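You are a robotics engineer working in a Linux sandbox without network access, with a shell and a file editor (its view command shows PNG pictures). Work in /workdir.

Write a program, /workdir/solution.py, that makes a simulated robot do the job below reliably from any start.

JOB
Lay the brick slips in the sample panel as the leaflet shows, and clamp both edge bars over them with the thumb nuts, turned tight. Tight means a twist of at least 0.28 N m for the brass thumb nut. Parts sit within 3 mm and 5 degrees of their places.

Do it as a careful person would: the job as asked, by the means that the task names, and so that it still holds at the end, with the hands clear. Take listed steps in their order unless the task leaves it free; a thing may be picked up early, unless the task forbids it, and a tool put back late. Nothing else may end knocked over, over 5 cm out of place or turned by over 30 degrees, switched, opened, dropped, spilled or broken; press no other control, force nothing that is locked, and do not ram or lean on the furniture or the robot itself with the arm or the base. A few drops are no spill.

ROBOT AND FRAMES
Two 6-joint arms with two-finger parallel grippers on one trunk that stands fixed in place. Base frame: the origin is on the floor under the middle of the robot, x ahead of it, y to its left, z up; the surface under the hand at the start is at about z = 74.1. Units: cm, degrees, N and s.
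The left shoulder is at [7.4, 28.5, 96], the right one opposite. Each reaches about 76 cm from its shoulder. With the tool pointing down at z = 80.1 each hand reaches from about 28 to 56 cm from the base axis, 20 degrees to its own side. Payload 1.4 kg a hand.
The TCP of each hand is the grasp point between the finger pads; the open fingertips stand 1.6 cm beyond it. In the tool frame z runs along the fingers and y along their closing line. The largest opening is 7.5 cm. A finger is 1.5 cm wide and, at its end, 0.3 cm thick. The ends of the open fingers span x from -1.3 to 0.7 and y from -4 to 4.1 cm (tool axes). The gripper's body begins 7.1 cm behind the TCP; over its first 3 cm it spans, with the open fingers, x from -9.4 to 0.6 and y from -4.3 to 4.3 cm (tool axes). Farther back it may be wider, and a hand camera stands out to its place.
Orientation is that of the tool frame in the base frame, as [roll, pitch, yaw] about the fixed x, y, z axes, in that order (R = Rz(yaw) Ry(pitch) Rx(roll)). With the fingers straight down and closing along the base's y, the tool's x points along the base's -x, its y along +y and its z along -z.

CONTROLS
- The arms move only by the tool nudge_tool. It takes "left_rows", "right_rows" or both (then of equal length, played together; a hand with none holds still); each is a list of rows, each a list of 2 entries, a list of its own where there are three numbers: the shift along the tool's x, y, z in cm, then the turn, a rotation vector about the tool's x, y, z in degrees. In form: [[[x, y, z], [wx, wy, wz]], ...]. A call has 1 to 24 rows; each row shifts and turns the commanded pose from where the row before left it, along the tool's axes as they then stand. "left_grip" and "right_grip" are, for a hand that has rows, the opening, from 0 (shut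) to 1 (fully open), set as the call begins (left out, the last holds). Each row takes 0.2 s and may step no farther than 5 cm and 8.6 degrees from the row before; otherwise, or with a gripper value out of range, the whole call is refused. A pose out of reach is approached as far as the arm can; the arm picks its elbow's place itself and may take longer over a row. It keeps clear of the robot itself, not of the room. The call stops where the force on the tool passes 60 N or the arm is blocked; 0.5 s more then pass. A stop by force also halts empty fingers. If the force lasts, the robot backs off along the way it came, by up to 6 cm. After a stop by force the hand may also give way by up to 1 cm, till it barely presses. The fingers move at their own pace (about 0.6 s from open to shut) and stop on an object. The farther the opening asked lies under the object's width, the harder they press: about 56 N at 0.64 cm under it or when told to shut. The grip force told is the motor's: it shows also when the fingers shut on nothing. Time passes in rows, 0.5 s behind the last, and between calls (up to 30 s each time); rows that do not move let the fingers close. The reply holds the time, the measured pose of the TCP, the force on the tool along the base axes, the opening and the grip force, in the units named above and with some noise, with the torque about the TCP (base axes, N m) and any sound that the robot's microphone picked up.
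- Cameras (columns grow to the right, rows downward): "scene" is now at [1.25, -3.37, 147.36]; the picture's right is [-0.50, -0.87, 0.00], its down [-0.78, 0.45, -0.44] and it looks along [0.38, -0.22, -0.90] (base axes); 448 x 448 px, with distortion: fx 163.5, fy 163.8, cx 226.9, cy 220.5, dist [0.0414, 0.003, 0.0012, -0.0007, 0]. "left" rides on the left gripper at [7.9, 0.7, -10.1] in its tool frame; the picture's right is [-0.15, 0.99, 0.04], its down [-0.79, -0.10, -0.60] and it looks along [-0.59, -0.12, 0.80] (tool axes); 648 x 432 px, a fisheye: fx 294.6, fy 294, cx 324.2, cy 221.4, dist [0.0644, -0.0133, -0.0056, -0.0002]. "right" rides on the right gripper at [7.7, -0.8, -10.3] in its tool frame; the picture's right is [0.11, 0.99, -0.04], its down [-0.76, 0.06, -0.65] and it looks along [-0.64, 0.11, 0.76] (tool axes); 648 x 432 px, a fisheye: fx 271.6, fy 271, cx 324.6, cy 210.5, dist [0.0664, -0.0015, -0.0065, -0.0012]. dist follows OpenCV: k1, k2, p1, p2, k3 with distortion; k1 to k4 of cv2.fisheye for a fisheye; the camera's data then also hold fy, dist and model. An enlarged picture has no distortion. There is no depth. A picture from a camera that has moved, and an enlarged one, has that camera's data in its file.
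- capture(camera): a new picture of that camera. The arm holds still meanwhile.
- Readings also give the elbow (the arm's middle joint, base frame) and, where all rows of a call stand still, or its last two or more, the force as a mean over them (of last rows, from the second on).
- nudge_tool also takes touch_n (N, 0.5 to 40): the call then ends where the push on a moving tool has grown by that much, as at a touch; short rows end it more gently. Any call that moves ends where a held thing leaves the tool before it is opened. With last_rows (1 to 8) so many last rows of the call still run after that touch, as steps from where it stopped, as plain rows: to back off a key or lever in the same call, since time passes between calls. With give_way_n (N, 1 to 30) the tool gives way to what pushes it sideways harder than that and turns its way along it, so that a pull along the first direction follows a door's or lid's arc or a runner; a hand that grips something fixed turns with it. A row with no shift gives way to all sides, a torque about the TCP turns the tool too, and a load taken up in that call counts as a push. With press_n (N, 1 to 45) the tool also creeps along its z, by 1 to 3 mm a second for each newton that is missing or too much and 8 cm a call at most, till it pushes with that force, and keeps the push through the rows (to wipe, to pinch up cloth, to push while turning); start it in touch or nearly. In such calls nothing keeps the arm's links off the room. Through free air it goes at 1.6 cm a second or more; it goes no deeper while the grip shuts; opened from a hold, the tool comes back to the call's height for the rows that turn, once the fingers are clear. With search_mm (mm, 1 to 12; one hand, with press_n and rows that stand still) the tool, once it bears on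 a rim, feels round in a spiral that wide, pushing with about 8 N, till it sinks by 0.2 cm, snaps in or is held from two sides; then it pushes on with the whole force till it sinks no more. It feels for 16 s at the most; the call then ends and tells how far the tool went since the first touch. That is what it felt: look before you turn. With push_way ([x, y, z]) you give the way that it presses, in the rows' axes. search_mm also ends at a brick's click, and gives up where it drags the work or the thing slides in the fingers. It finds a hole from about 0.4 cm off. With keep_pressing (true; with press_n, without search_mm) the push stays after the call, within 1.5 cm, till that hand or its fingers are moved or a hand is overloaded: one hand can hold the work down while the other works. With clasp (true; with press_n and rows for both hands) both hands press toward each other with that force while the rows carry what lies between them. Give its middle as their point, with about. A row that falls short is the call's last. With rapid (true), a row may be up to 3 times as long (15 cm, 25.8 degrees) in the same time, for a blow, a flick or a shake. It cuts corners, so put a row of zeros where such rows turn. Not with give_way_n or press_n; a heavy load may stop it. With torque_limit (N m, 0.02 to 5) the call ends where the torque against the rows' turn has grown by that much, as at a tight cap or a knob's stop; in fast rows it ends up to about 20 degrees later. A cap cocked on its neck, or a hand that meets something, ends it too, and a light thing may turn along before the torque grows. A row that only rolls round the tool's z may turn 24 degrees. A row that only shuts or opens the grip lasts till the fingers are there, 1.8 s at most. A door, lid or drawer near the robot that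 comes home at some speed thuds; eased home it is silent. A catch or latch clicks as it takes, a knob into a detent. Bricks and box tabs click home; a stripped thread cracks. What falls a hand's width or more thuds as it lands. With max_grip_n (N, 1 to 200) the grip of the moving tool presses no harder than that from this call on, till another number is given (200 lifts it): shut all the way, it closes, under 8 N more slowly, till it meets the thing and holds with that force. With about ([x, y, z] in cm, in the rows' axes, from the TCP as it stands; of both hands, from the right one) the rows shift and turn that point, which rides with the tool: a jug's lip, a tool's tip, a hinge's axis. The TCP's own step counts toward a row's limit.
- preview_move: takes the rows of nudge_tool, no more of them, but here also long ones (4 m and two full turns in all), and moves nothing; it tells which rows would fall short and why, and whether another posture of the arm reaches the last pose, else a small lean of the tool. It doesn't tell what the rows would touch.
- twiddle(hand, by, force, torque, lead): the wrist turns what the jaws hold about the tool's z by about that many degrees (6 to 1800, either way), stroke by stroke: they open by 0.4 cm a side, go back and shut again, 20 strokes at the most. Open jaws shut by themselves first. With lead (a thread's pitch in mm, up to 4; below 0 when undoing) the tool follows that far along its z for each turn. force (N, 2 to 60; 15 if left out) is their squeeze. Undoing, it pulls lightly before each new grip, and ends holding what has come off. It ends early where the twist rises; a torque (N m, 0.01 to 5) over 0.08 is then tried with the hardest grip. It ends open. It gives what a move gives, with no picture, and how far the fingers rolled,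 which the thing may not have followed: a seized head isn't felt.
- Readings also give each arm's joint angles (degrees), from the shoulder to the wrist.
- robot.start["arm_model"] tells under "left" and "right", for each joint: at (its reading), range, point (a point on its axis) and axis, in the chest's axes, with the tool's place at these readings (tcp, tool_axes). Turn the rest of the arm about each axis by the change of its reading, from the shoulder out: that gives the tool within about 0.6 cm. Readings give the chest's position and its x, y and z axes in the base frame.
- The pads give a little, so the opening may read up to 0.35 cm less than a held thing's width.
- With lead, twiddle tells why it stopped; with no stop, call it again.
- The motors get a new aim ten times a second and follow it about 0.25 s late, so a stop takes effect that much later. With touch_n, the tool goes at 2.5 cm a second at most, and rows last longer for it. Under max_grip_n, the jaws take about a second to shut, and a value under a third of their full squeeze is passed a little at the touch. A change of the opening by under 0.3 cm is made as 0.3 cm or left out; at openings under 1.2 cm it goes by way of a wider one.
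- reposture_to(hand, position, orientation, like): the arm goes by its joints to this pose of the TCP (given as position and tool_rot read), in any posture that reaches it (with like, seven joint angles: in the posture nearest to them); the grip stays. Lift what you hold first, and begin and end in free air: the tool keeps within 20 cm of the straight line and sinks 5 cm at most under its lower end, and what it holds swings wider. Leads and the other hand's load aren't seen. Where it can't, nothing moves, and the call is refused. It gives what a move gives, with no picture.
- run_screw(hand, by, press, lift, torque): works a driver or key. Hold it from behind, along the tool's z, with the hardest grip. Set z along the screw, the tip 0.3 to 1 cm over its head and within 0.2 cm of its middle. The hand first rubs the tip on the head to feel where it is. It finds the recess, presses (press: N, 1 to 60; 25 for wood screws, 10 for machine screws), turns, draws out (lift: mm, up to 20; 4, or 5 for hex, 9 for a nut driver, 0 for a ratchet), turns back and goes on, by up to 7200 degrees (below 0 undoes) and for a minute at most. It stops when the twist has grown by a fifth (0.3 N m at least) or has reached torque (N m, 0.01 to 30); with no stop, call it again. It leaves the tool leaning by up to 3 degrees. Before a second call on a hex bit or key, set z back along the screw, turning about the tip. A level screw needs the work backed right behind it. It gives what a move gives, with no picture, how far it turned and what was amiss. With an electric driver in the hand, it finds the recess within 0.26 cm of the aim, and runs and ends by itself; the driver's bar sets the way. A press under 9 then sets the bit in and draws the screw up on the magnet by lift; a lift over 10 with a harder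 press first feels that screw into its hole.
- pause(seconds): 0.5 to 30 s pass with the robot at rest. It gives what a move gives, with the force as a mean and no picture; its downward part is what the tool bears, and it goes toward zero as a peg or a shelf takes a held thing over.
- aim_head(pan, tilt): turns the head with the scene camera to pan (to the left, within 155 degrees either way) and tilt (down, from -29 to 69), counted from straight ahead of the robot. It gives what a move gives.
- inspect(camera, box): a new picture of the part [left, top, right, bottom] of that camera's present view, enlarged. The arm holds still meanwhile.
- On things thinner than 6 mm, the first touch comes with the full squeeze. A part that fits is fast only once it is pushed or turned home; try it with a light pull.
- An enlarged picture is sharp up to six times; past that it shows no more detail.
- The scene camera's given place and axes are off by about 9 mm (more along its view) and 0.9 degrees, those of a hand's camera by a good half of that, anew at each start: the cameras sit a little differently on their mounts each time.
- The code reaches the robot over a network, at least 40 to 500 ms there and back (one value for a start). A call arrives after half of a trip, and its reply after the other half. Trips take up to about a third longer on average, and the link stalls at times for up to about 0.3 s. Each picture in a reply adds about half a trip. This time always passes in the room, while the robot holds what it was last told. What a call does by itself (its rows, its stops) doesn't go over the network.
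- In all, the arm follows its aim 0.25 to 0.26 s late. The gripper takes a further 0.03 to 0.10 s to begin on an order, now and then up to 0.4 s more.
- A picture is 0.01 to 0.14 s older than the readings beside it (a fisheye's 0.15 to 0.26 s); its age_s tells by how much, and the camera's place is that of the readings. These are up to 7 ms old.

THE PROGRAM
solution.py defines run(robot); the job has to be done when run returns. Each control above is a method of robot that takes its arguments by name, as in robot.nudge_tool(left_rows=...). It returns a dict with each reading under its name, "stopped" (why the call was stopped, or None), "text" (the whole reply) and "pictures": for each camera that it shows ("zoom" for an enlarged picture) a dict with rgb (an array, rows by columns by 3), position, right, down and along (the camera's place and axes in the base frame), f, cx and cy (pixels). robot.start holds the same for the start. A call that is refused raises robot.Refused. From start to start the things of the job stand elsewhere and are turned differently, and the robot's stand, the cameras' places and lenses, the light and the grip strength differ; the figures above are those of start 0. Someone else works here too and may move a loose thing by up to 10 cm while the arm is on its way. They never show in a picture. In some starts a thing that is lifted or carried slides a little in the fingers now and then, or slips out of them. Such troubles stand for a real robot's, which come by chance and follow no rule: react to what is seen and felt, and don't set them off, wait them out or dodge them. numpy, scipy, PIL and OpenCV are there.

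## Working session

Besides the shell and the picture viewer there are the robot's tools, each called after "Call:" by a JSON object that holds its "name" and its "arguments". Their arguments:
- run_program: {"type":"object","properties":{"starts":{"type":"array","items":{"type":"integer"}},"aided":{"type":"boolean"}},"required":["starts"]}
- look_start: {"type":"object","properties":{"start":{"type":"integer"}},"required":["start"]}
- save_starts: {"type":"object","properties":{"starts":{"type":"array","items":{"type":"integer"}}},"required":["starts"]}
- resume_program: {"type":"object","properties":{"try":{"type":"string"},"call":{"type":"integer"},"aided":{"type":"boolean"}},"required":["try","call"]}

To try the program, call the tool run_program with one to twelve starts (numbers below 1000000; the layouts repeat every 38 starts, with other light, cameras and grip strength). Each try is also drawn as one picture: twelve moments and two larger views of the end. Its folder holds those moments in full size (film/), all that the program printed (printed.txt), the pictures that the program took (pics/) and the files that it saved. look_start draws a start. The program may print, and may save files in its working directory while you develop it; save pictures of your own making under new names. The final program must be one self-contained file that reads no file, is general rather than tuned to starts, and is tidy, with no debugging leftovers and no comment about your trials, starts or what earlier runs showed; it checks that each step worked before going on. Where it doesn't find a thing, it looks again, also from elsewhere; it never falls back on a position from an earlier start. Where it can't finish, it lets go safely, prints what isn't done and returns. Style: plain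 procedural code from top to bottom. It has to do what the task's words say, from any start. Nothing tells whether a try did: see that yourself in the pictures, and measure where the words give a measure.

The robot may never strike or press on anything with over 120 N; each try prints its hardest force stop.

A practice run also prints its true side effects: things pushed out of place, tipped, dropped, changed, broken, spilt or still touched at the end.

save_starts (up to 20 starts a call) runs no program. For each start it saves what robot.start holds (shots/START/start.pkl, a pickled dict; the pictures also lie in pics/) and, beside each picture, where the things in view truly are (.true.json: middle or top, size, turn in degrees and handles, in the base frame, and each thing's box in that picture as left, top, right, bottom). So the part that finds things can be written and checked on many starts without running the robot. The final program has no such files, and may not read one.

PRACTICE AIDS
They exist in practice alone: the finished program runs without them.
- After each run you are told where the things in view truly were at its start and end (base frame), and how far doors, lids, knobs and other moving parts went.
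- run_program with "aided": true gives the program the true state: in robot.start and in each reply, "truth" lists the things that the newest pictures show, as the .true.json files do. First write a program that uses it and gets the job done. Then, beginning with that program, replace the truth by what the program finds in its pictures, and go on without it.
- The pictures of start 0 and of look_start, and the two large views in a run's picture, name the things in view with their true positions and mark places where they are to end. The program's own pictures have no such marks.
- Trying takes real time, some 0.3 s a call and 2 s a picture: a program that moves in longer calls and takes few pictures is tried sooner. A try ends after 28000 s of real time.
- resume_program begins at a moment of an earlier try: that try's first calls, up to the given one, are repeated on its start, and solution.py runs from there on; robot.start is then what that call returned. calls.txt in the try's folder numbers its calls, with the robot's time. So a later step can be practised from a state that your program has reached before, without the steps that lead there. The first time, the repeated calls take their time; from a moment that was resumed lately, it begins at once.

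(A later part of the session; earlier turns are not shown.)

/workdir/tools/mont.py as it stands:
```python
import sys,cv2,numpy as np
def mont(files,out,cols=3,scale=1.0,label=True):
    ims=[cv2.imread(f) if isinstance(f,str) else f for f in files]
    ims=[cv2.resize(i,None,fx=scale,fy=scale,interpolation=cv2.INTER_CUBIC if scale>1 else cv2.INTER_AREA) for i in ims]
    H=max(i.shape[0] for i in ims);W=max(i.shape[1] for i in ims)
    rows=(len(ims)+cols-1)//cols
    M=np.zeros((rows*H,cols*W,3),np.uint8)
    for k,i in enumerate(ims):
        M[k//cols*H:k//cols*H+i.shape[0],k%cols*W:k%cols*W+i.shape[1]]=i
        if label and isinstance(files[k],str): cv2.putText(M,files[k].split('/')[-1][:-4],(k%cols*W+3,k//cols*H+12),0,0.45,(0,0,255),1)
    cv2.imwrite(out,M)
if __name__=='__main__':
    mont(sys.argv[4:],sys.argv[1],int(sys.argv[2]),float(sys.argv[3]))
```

View /tmp/m1034.png

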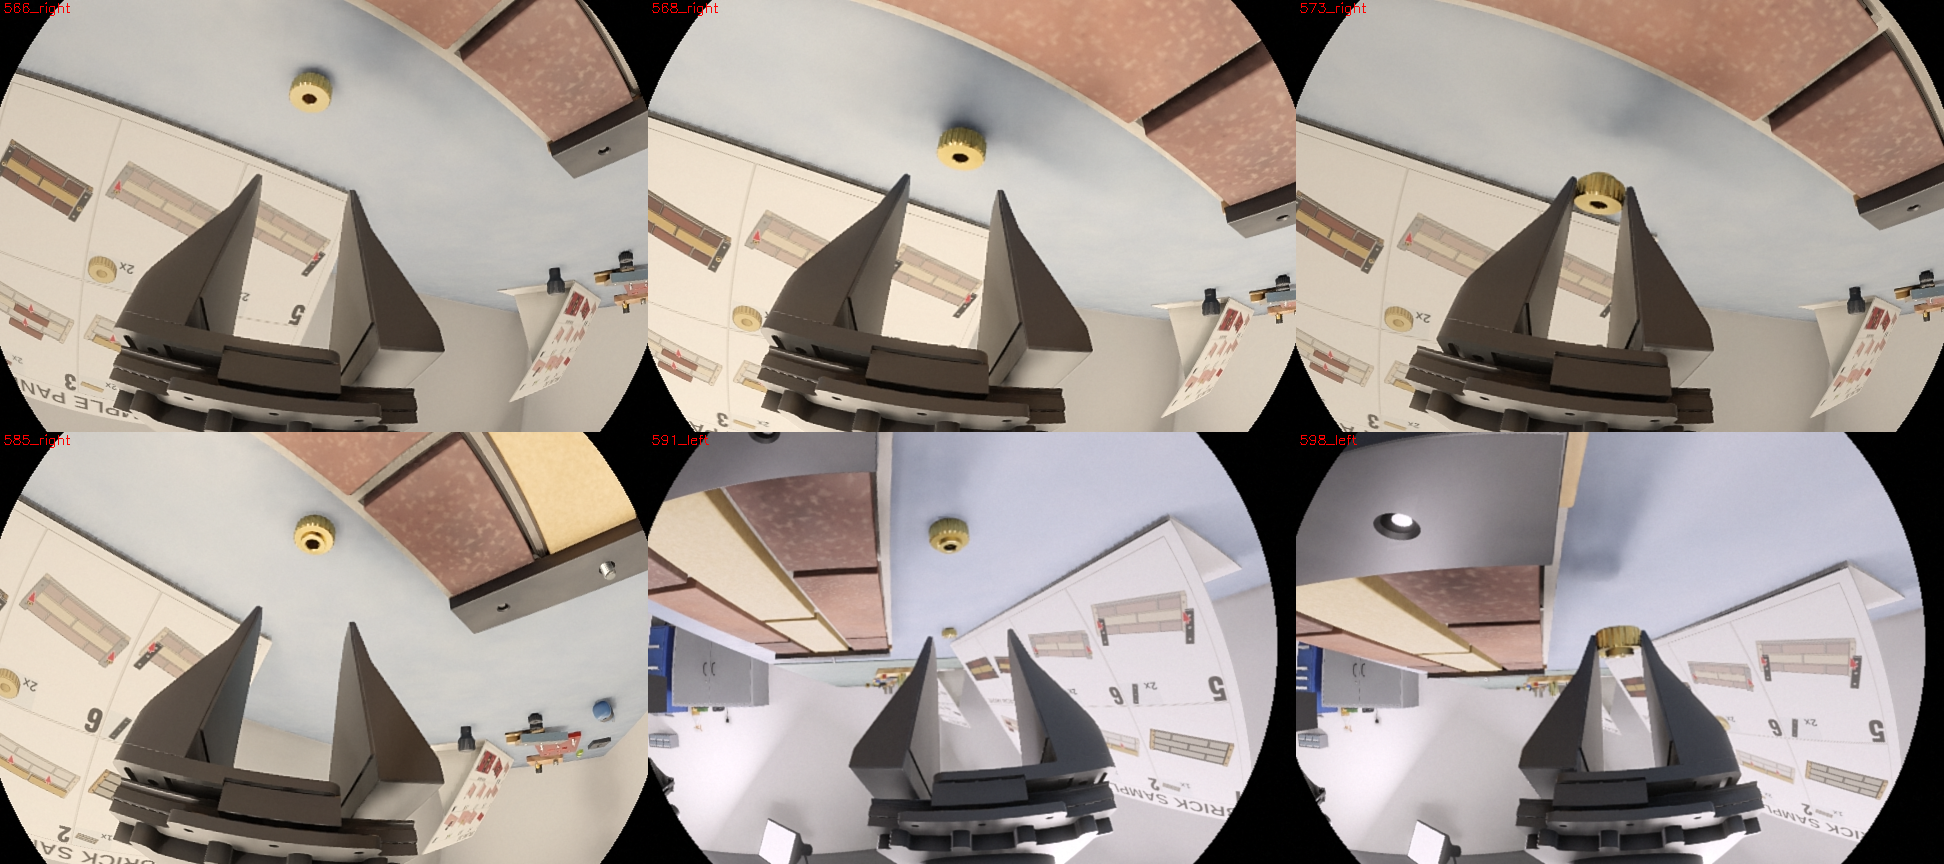

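```bash
cd /workdir && cat tools/ends.py && python3 tools/ends.py 072 | head -60; ls runs/072_start1034 runs/072_start1034/film; grep -n -i "collar\|upside\|flip\|either way" solution.py | head -30; ls *.md notes* 2>/dev/null
```

```text
import sys,json,glob
exec(open('/workdir/src/a_geom.py').read())
for l in open('/workdir/ends/%s.txt'%sys.argv[1]):
    s,*r=l.split(); r=np.array([eval(x) for x in r],float); s=int(s)
    size=[t['size'] for f in glob.glob(f'/workdir/shots/{s%38}/pics/*.true.json') for t in json.load(open(f))['things'] if t['name']=='sample panel'][0]
    world['scale']=k=size[0]/45.2
    d=r[11]-r[12]; yaw=np.degrees(np.arctan2(d[1],d[0]))
    P=pose(r[0,:3]-(0,0,size[2]/2),(0,0,yaw)); out=[];ang=[]
    idx={'yellow slip':r[1:3],'red slip':r[3:5],'half slip':r[5:9],'edge bar':r[9:11],'thumb nut':r[11:13]}
    for i,(kind,_,turn) in enumerate(SEATS):
        e=length(apply(inv(P@seat_pose(i)),idx[kind][:,:3])-xyz(z=size_of(kind)[2]/2)); j=e.argmin(); out.append(10*e[j])
        if kind!='thumb nut': ang.append(abs((idx[kind][j,3]-yaw+90)%180-90))
    print(s,'mm',np.round(out,1),'max',round(max(out),1),'deg',round(max(ang),1))
1034 mm [1.  0.5 1.5 0.8 1.  1.2 1.  1.2 0.7 1.4 0.9 0.7] max 1.5 deg 0.5
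1035 mm [1.8 2.1 1.6 1.8 1.9 2.2 2.1 2.1 1.3 1.3 0.9 0.9] max 2.2 deg 0.1
1036 mm [0.8 1.  0.8 1.1 1.2 0.5 1.4 1.2 0.7 0.7 0.9 0.9] max 1.4 deg 0.1
1037 mm [1.7 1.8 1.7 1.7 1.9 2.  2.  1.9 2.2 2.  1.3 1.4] max 2.2 deg 0.4
1038 mm [1.3 1.1 0.6 0.9 0.8 1.2 1.5 1.4 0.8 0.6 0.9 0.9] max 1.5 deg 0.6
1039 mm [0.6 1.  1.2 1.6 0.8 1.  0.7 0.8 0.7 0.7 0.8 0.8] max 1.6 deg 0.3
1040 mm [1.8 1.5 1.8 1.6 1.7 1.4 1.4 1.6 1.6 1.3 1.3 1.3] max 1.8 deg 0.2
1041 mm [1.1 0.9 0.9 1.  1.4 1.4 1.1 1.1 1.5 1.4 1.4 1.3] max 1.5 deg 0.0
1042 mm [1.  1.  0.6 0.8 1.2 0.4 1.6 1.4 0.8 0.8 1.1 1.1] max 1.6 deg 0.2
1043 mm [0.7 1.3 0.8 1.1 0.8 0.7 0.7 1.1 0.7 1.4 0.6 0.6] max 1.4 deg 1.0
1044 mm [1.5 1.  1.1 1.9 1.1 1.5 1.4 1.9 0.9 0.9 0.9 0.7] max 1.9 deg 0.1
1045 mm [1.4 0.6 0.9 0.6 1.  0.9 0.9 0.8 1.2 0.6 0.8 0.8] max 1.4 deg 0.1
runs/072_start1034:
calls.txt
film
film.png
pics
printed.txt
solution.py

runs/072_start1034/film:
00_0s.png
01_50s.png
02_100s.png
03_168s.png
04_244s.png
05_347s.png
06_478s.png
07_668s.png
08_874s.png
09_1080s.png
10_1272s.png
11_1484s.png
20:# A nut's knurled head stands on a collar: the collar's radius and height, and the height of the head's middle.
21:COLLAR_RADIUS, COLLAR_HEIGHT, NUT_HEAD = 0.78, 0.5, 1.0
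120:    profile = np.array([(COLLAR_RADIUS, 0, 0), (radius, 0, COLLAR_HEIGHT), (radius, 0, height)]) * world["scale"]
310:    """A nut from any side: the outline of its knurled head, and its hole and collar as far as they show."""
312:    collar, neck = COLLAR_RADIUS * world["scale"], COLLAR_HEIGHT * world["scale"]
328:        rows += [arc(0, collar, True, 1, 20), *flanks(0, neck, collar, 1)]
330:        rows.append(arc(neck, collar, True, 1, 20))
502:    """A nut on its rim lets light through its hole. One that is upside down shows faint edges, but a very dark hole."""
512:    hole, collar = sample(picture["channels"], project(picture, apply(T, rings)))[..., 0].mean(1)
513:    return T, score + np.clip(collar - hole - 0.3, -0.3, 0.15)
1089:    """The next move for a nut on its rim or upside down. It is taken with the hand tilted one way
1440:    the part may lie out of reach after all, and a nut on its rim, or upside down, which looks
```

```bash
cd /workdir && A=runs/072_start1037/pics; B=runs/072_start1043/pics; python3 tools/mont.py /tmp/m2.png 3 1 $A/294_right.png $A/306_right.png $A/329_right.png $B/571_left.png $B/573_left.png $B/575_left.png $A/319_right.png $B/586_left.png $B/588_left.png
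```

```text
(no output)
```

View /tmp/m2.png

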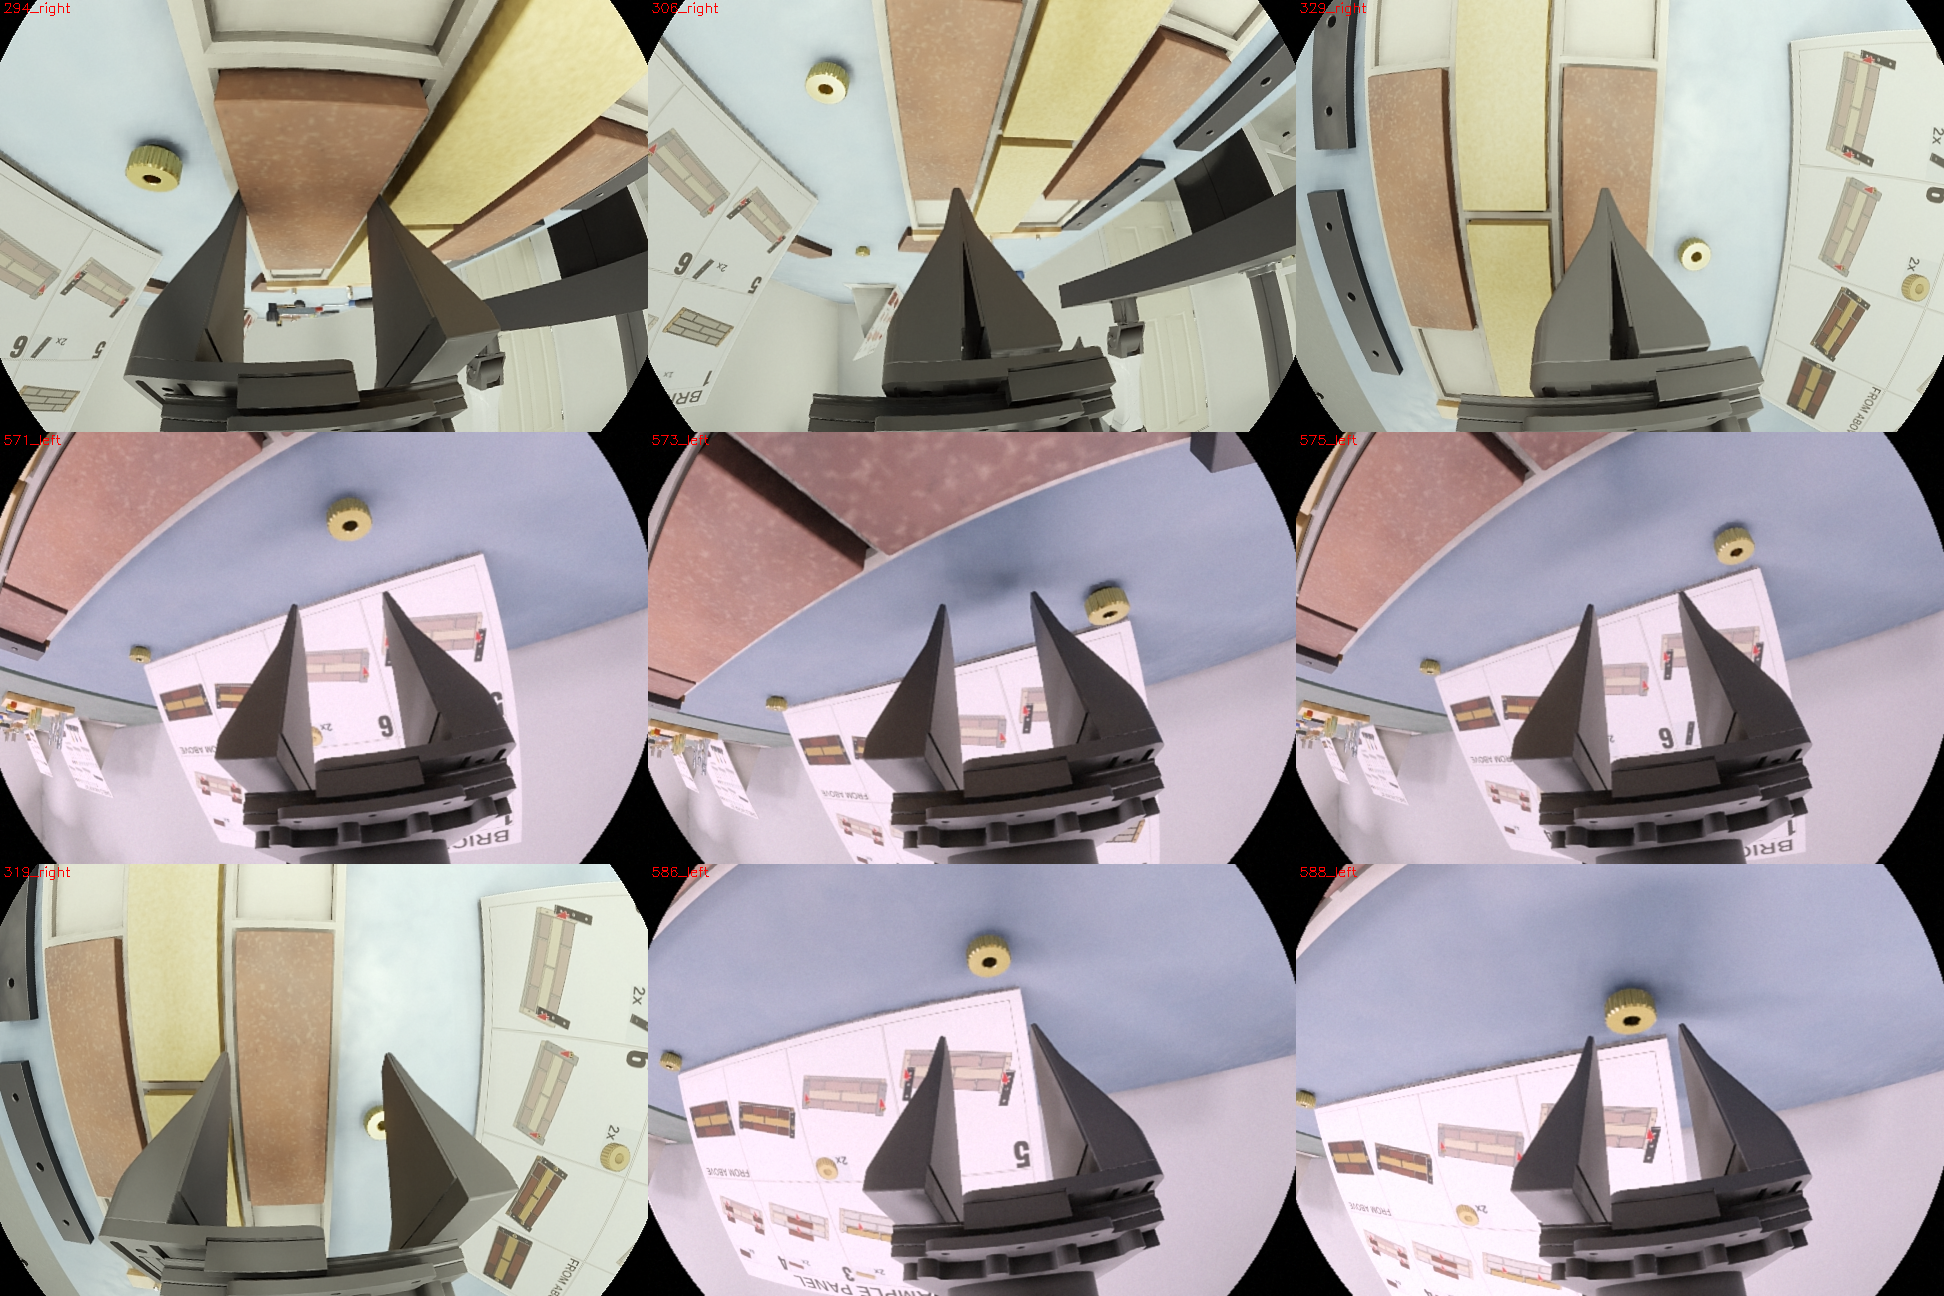

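```bash
cd /workdir && md5sum solution.py runs/072_start1034/solution.py && P=runs/072_start1034/pics && python3 tools/mont.py /tmp/m3.png 3 1 $P/601_left.png $P/611_left.png $P/617_left.png $P/625_left.png $P/631_left.png $P/642_left.png $P/753_right.png $P/767_right.png $P/780_right.png; grep 1034 ends/072.txt; ls $P | grep png | awk -F_ '$1>555' | tr '\n' ' '
```

```text
721c12427233dd0850a24c6b579c5822  solution.py
721c12427233dd0850a24c6b579c5822  runs/072_start1034/solution.py
1034 44.9,-17.0,75.9,-78 42.9,-7.7,75.6,102 47.0,-26.4,75.6,-78 38.8,-18.5,75.6,-78 51.1,-15.7,75.6,-78 48.0,-1.7,75.6,-78 35.7,-4.4,75.6,-78 41.9,-32.5,75.6,102 54.2,-29.8,75.6,-78 40.6,2.4,76.8,102 49.2,-36.6,76.8,102 49.2,-36.5,78.0,-115 40.6,2.4,78.0,-18
556_left.png 559_zoom.png 560_zoom.png 561_zoom.png 562_zoom.png 566_right.png 568_right.png 573_right.png 579_zoom.png 580_zoom.png 581_zoom.png 582_zoom.png 585_right.png 591_left.png 593_left.png 598_left.png 601_left.png 609_left.png 611_left.png 615_left.png 617_left.png 623_left.png 625_left.png 631_left.png 634_left.png 637_left.png 642_left.png 744_zoom.png 745_zoom.png 746_zoom.png 747_zoom.png 751_right.png 753_right.png 757_right.png 759_right.png 765_right.png 767_right.png 771_right.png 774_right.png 777_right.png 780_right.png 890_zoom.png 891_zoom.png 892_zoom.png 893_zoom.png 
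```

View /tmp/m3.png

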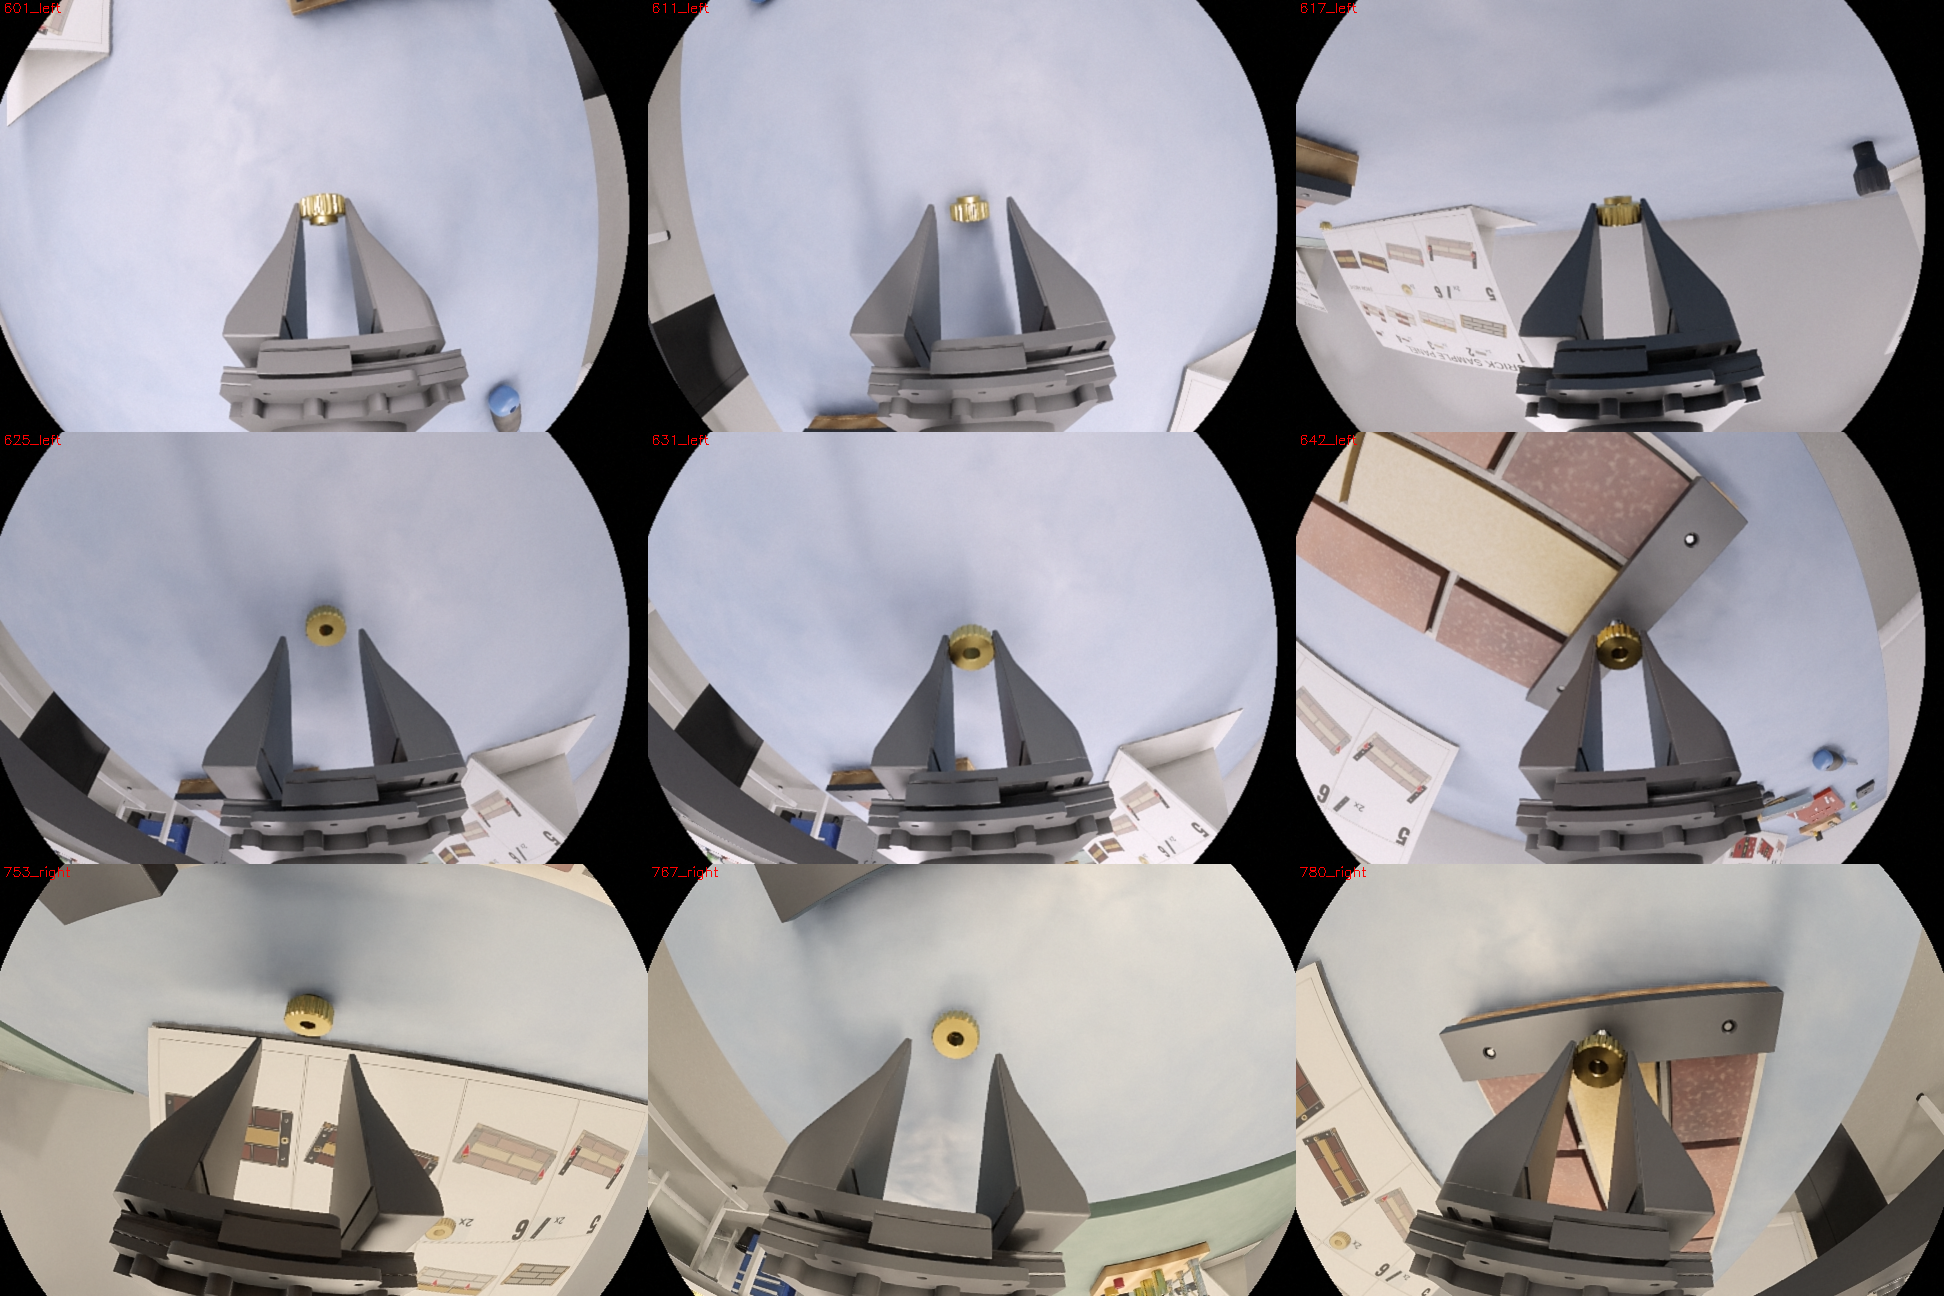

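View /workdir/runs/072_start1034/film.png

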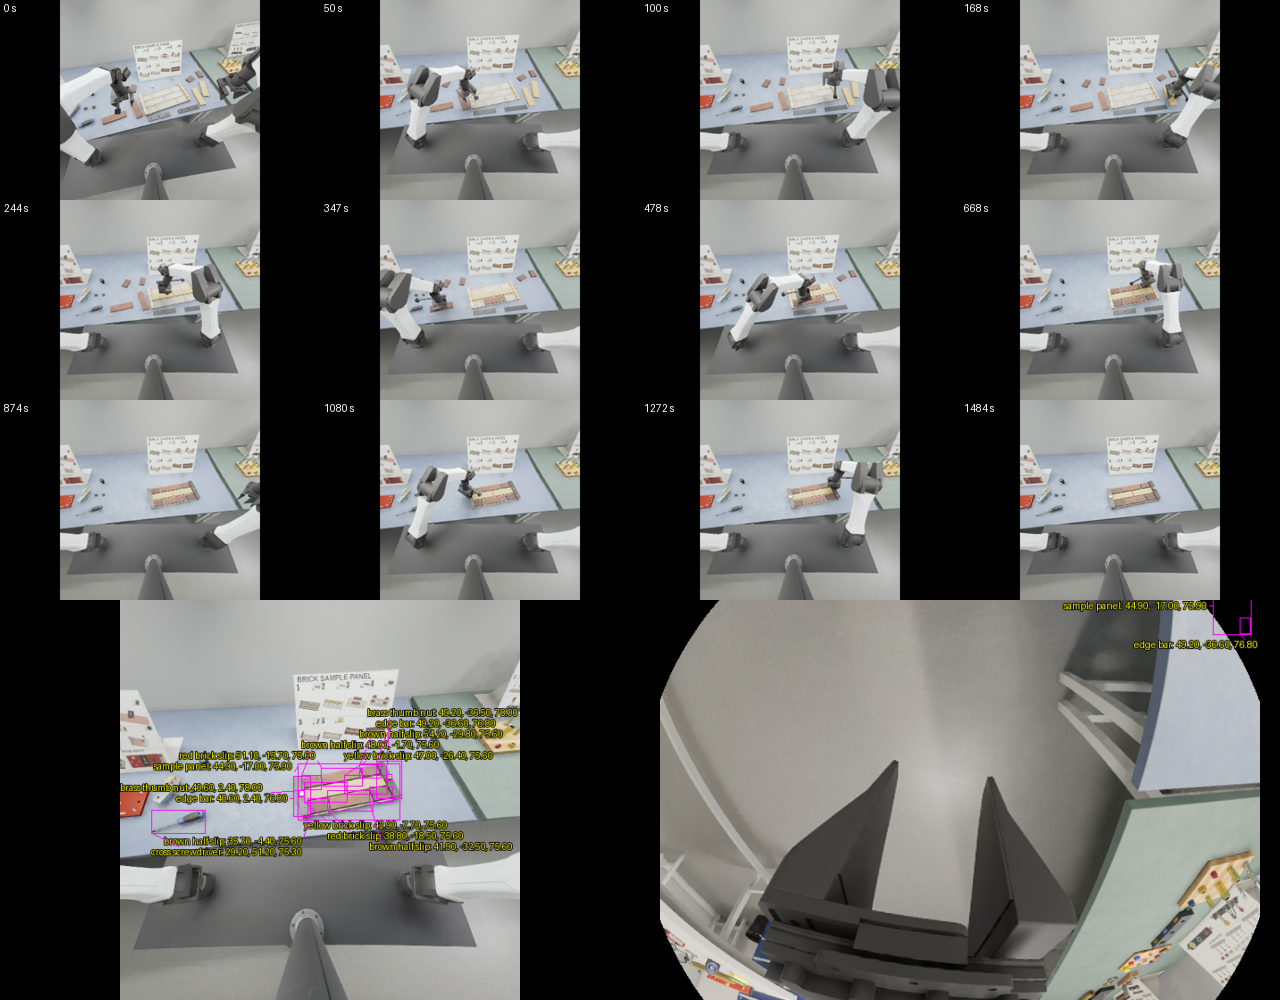

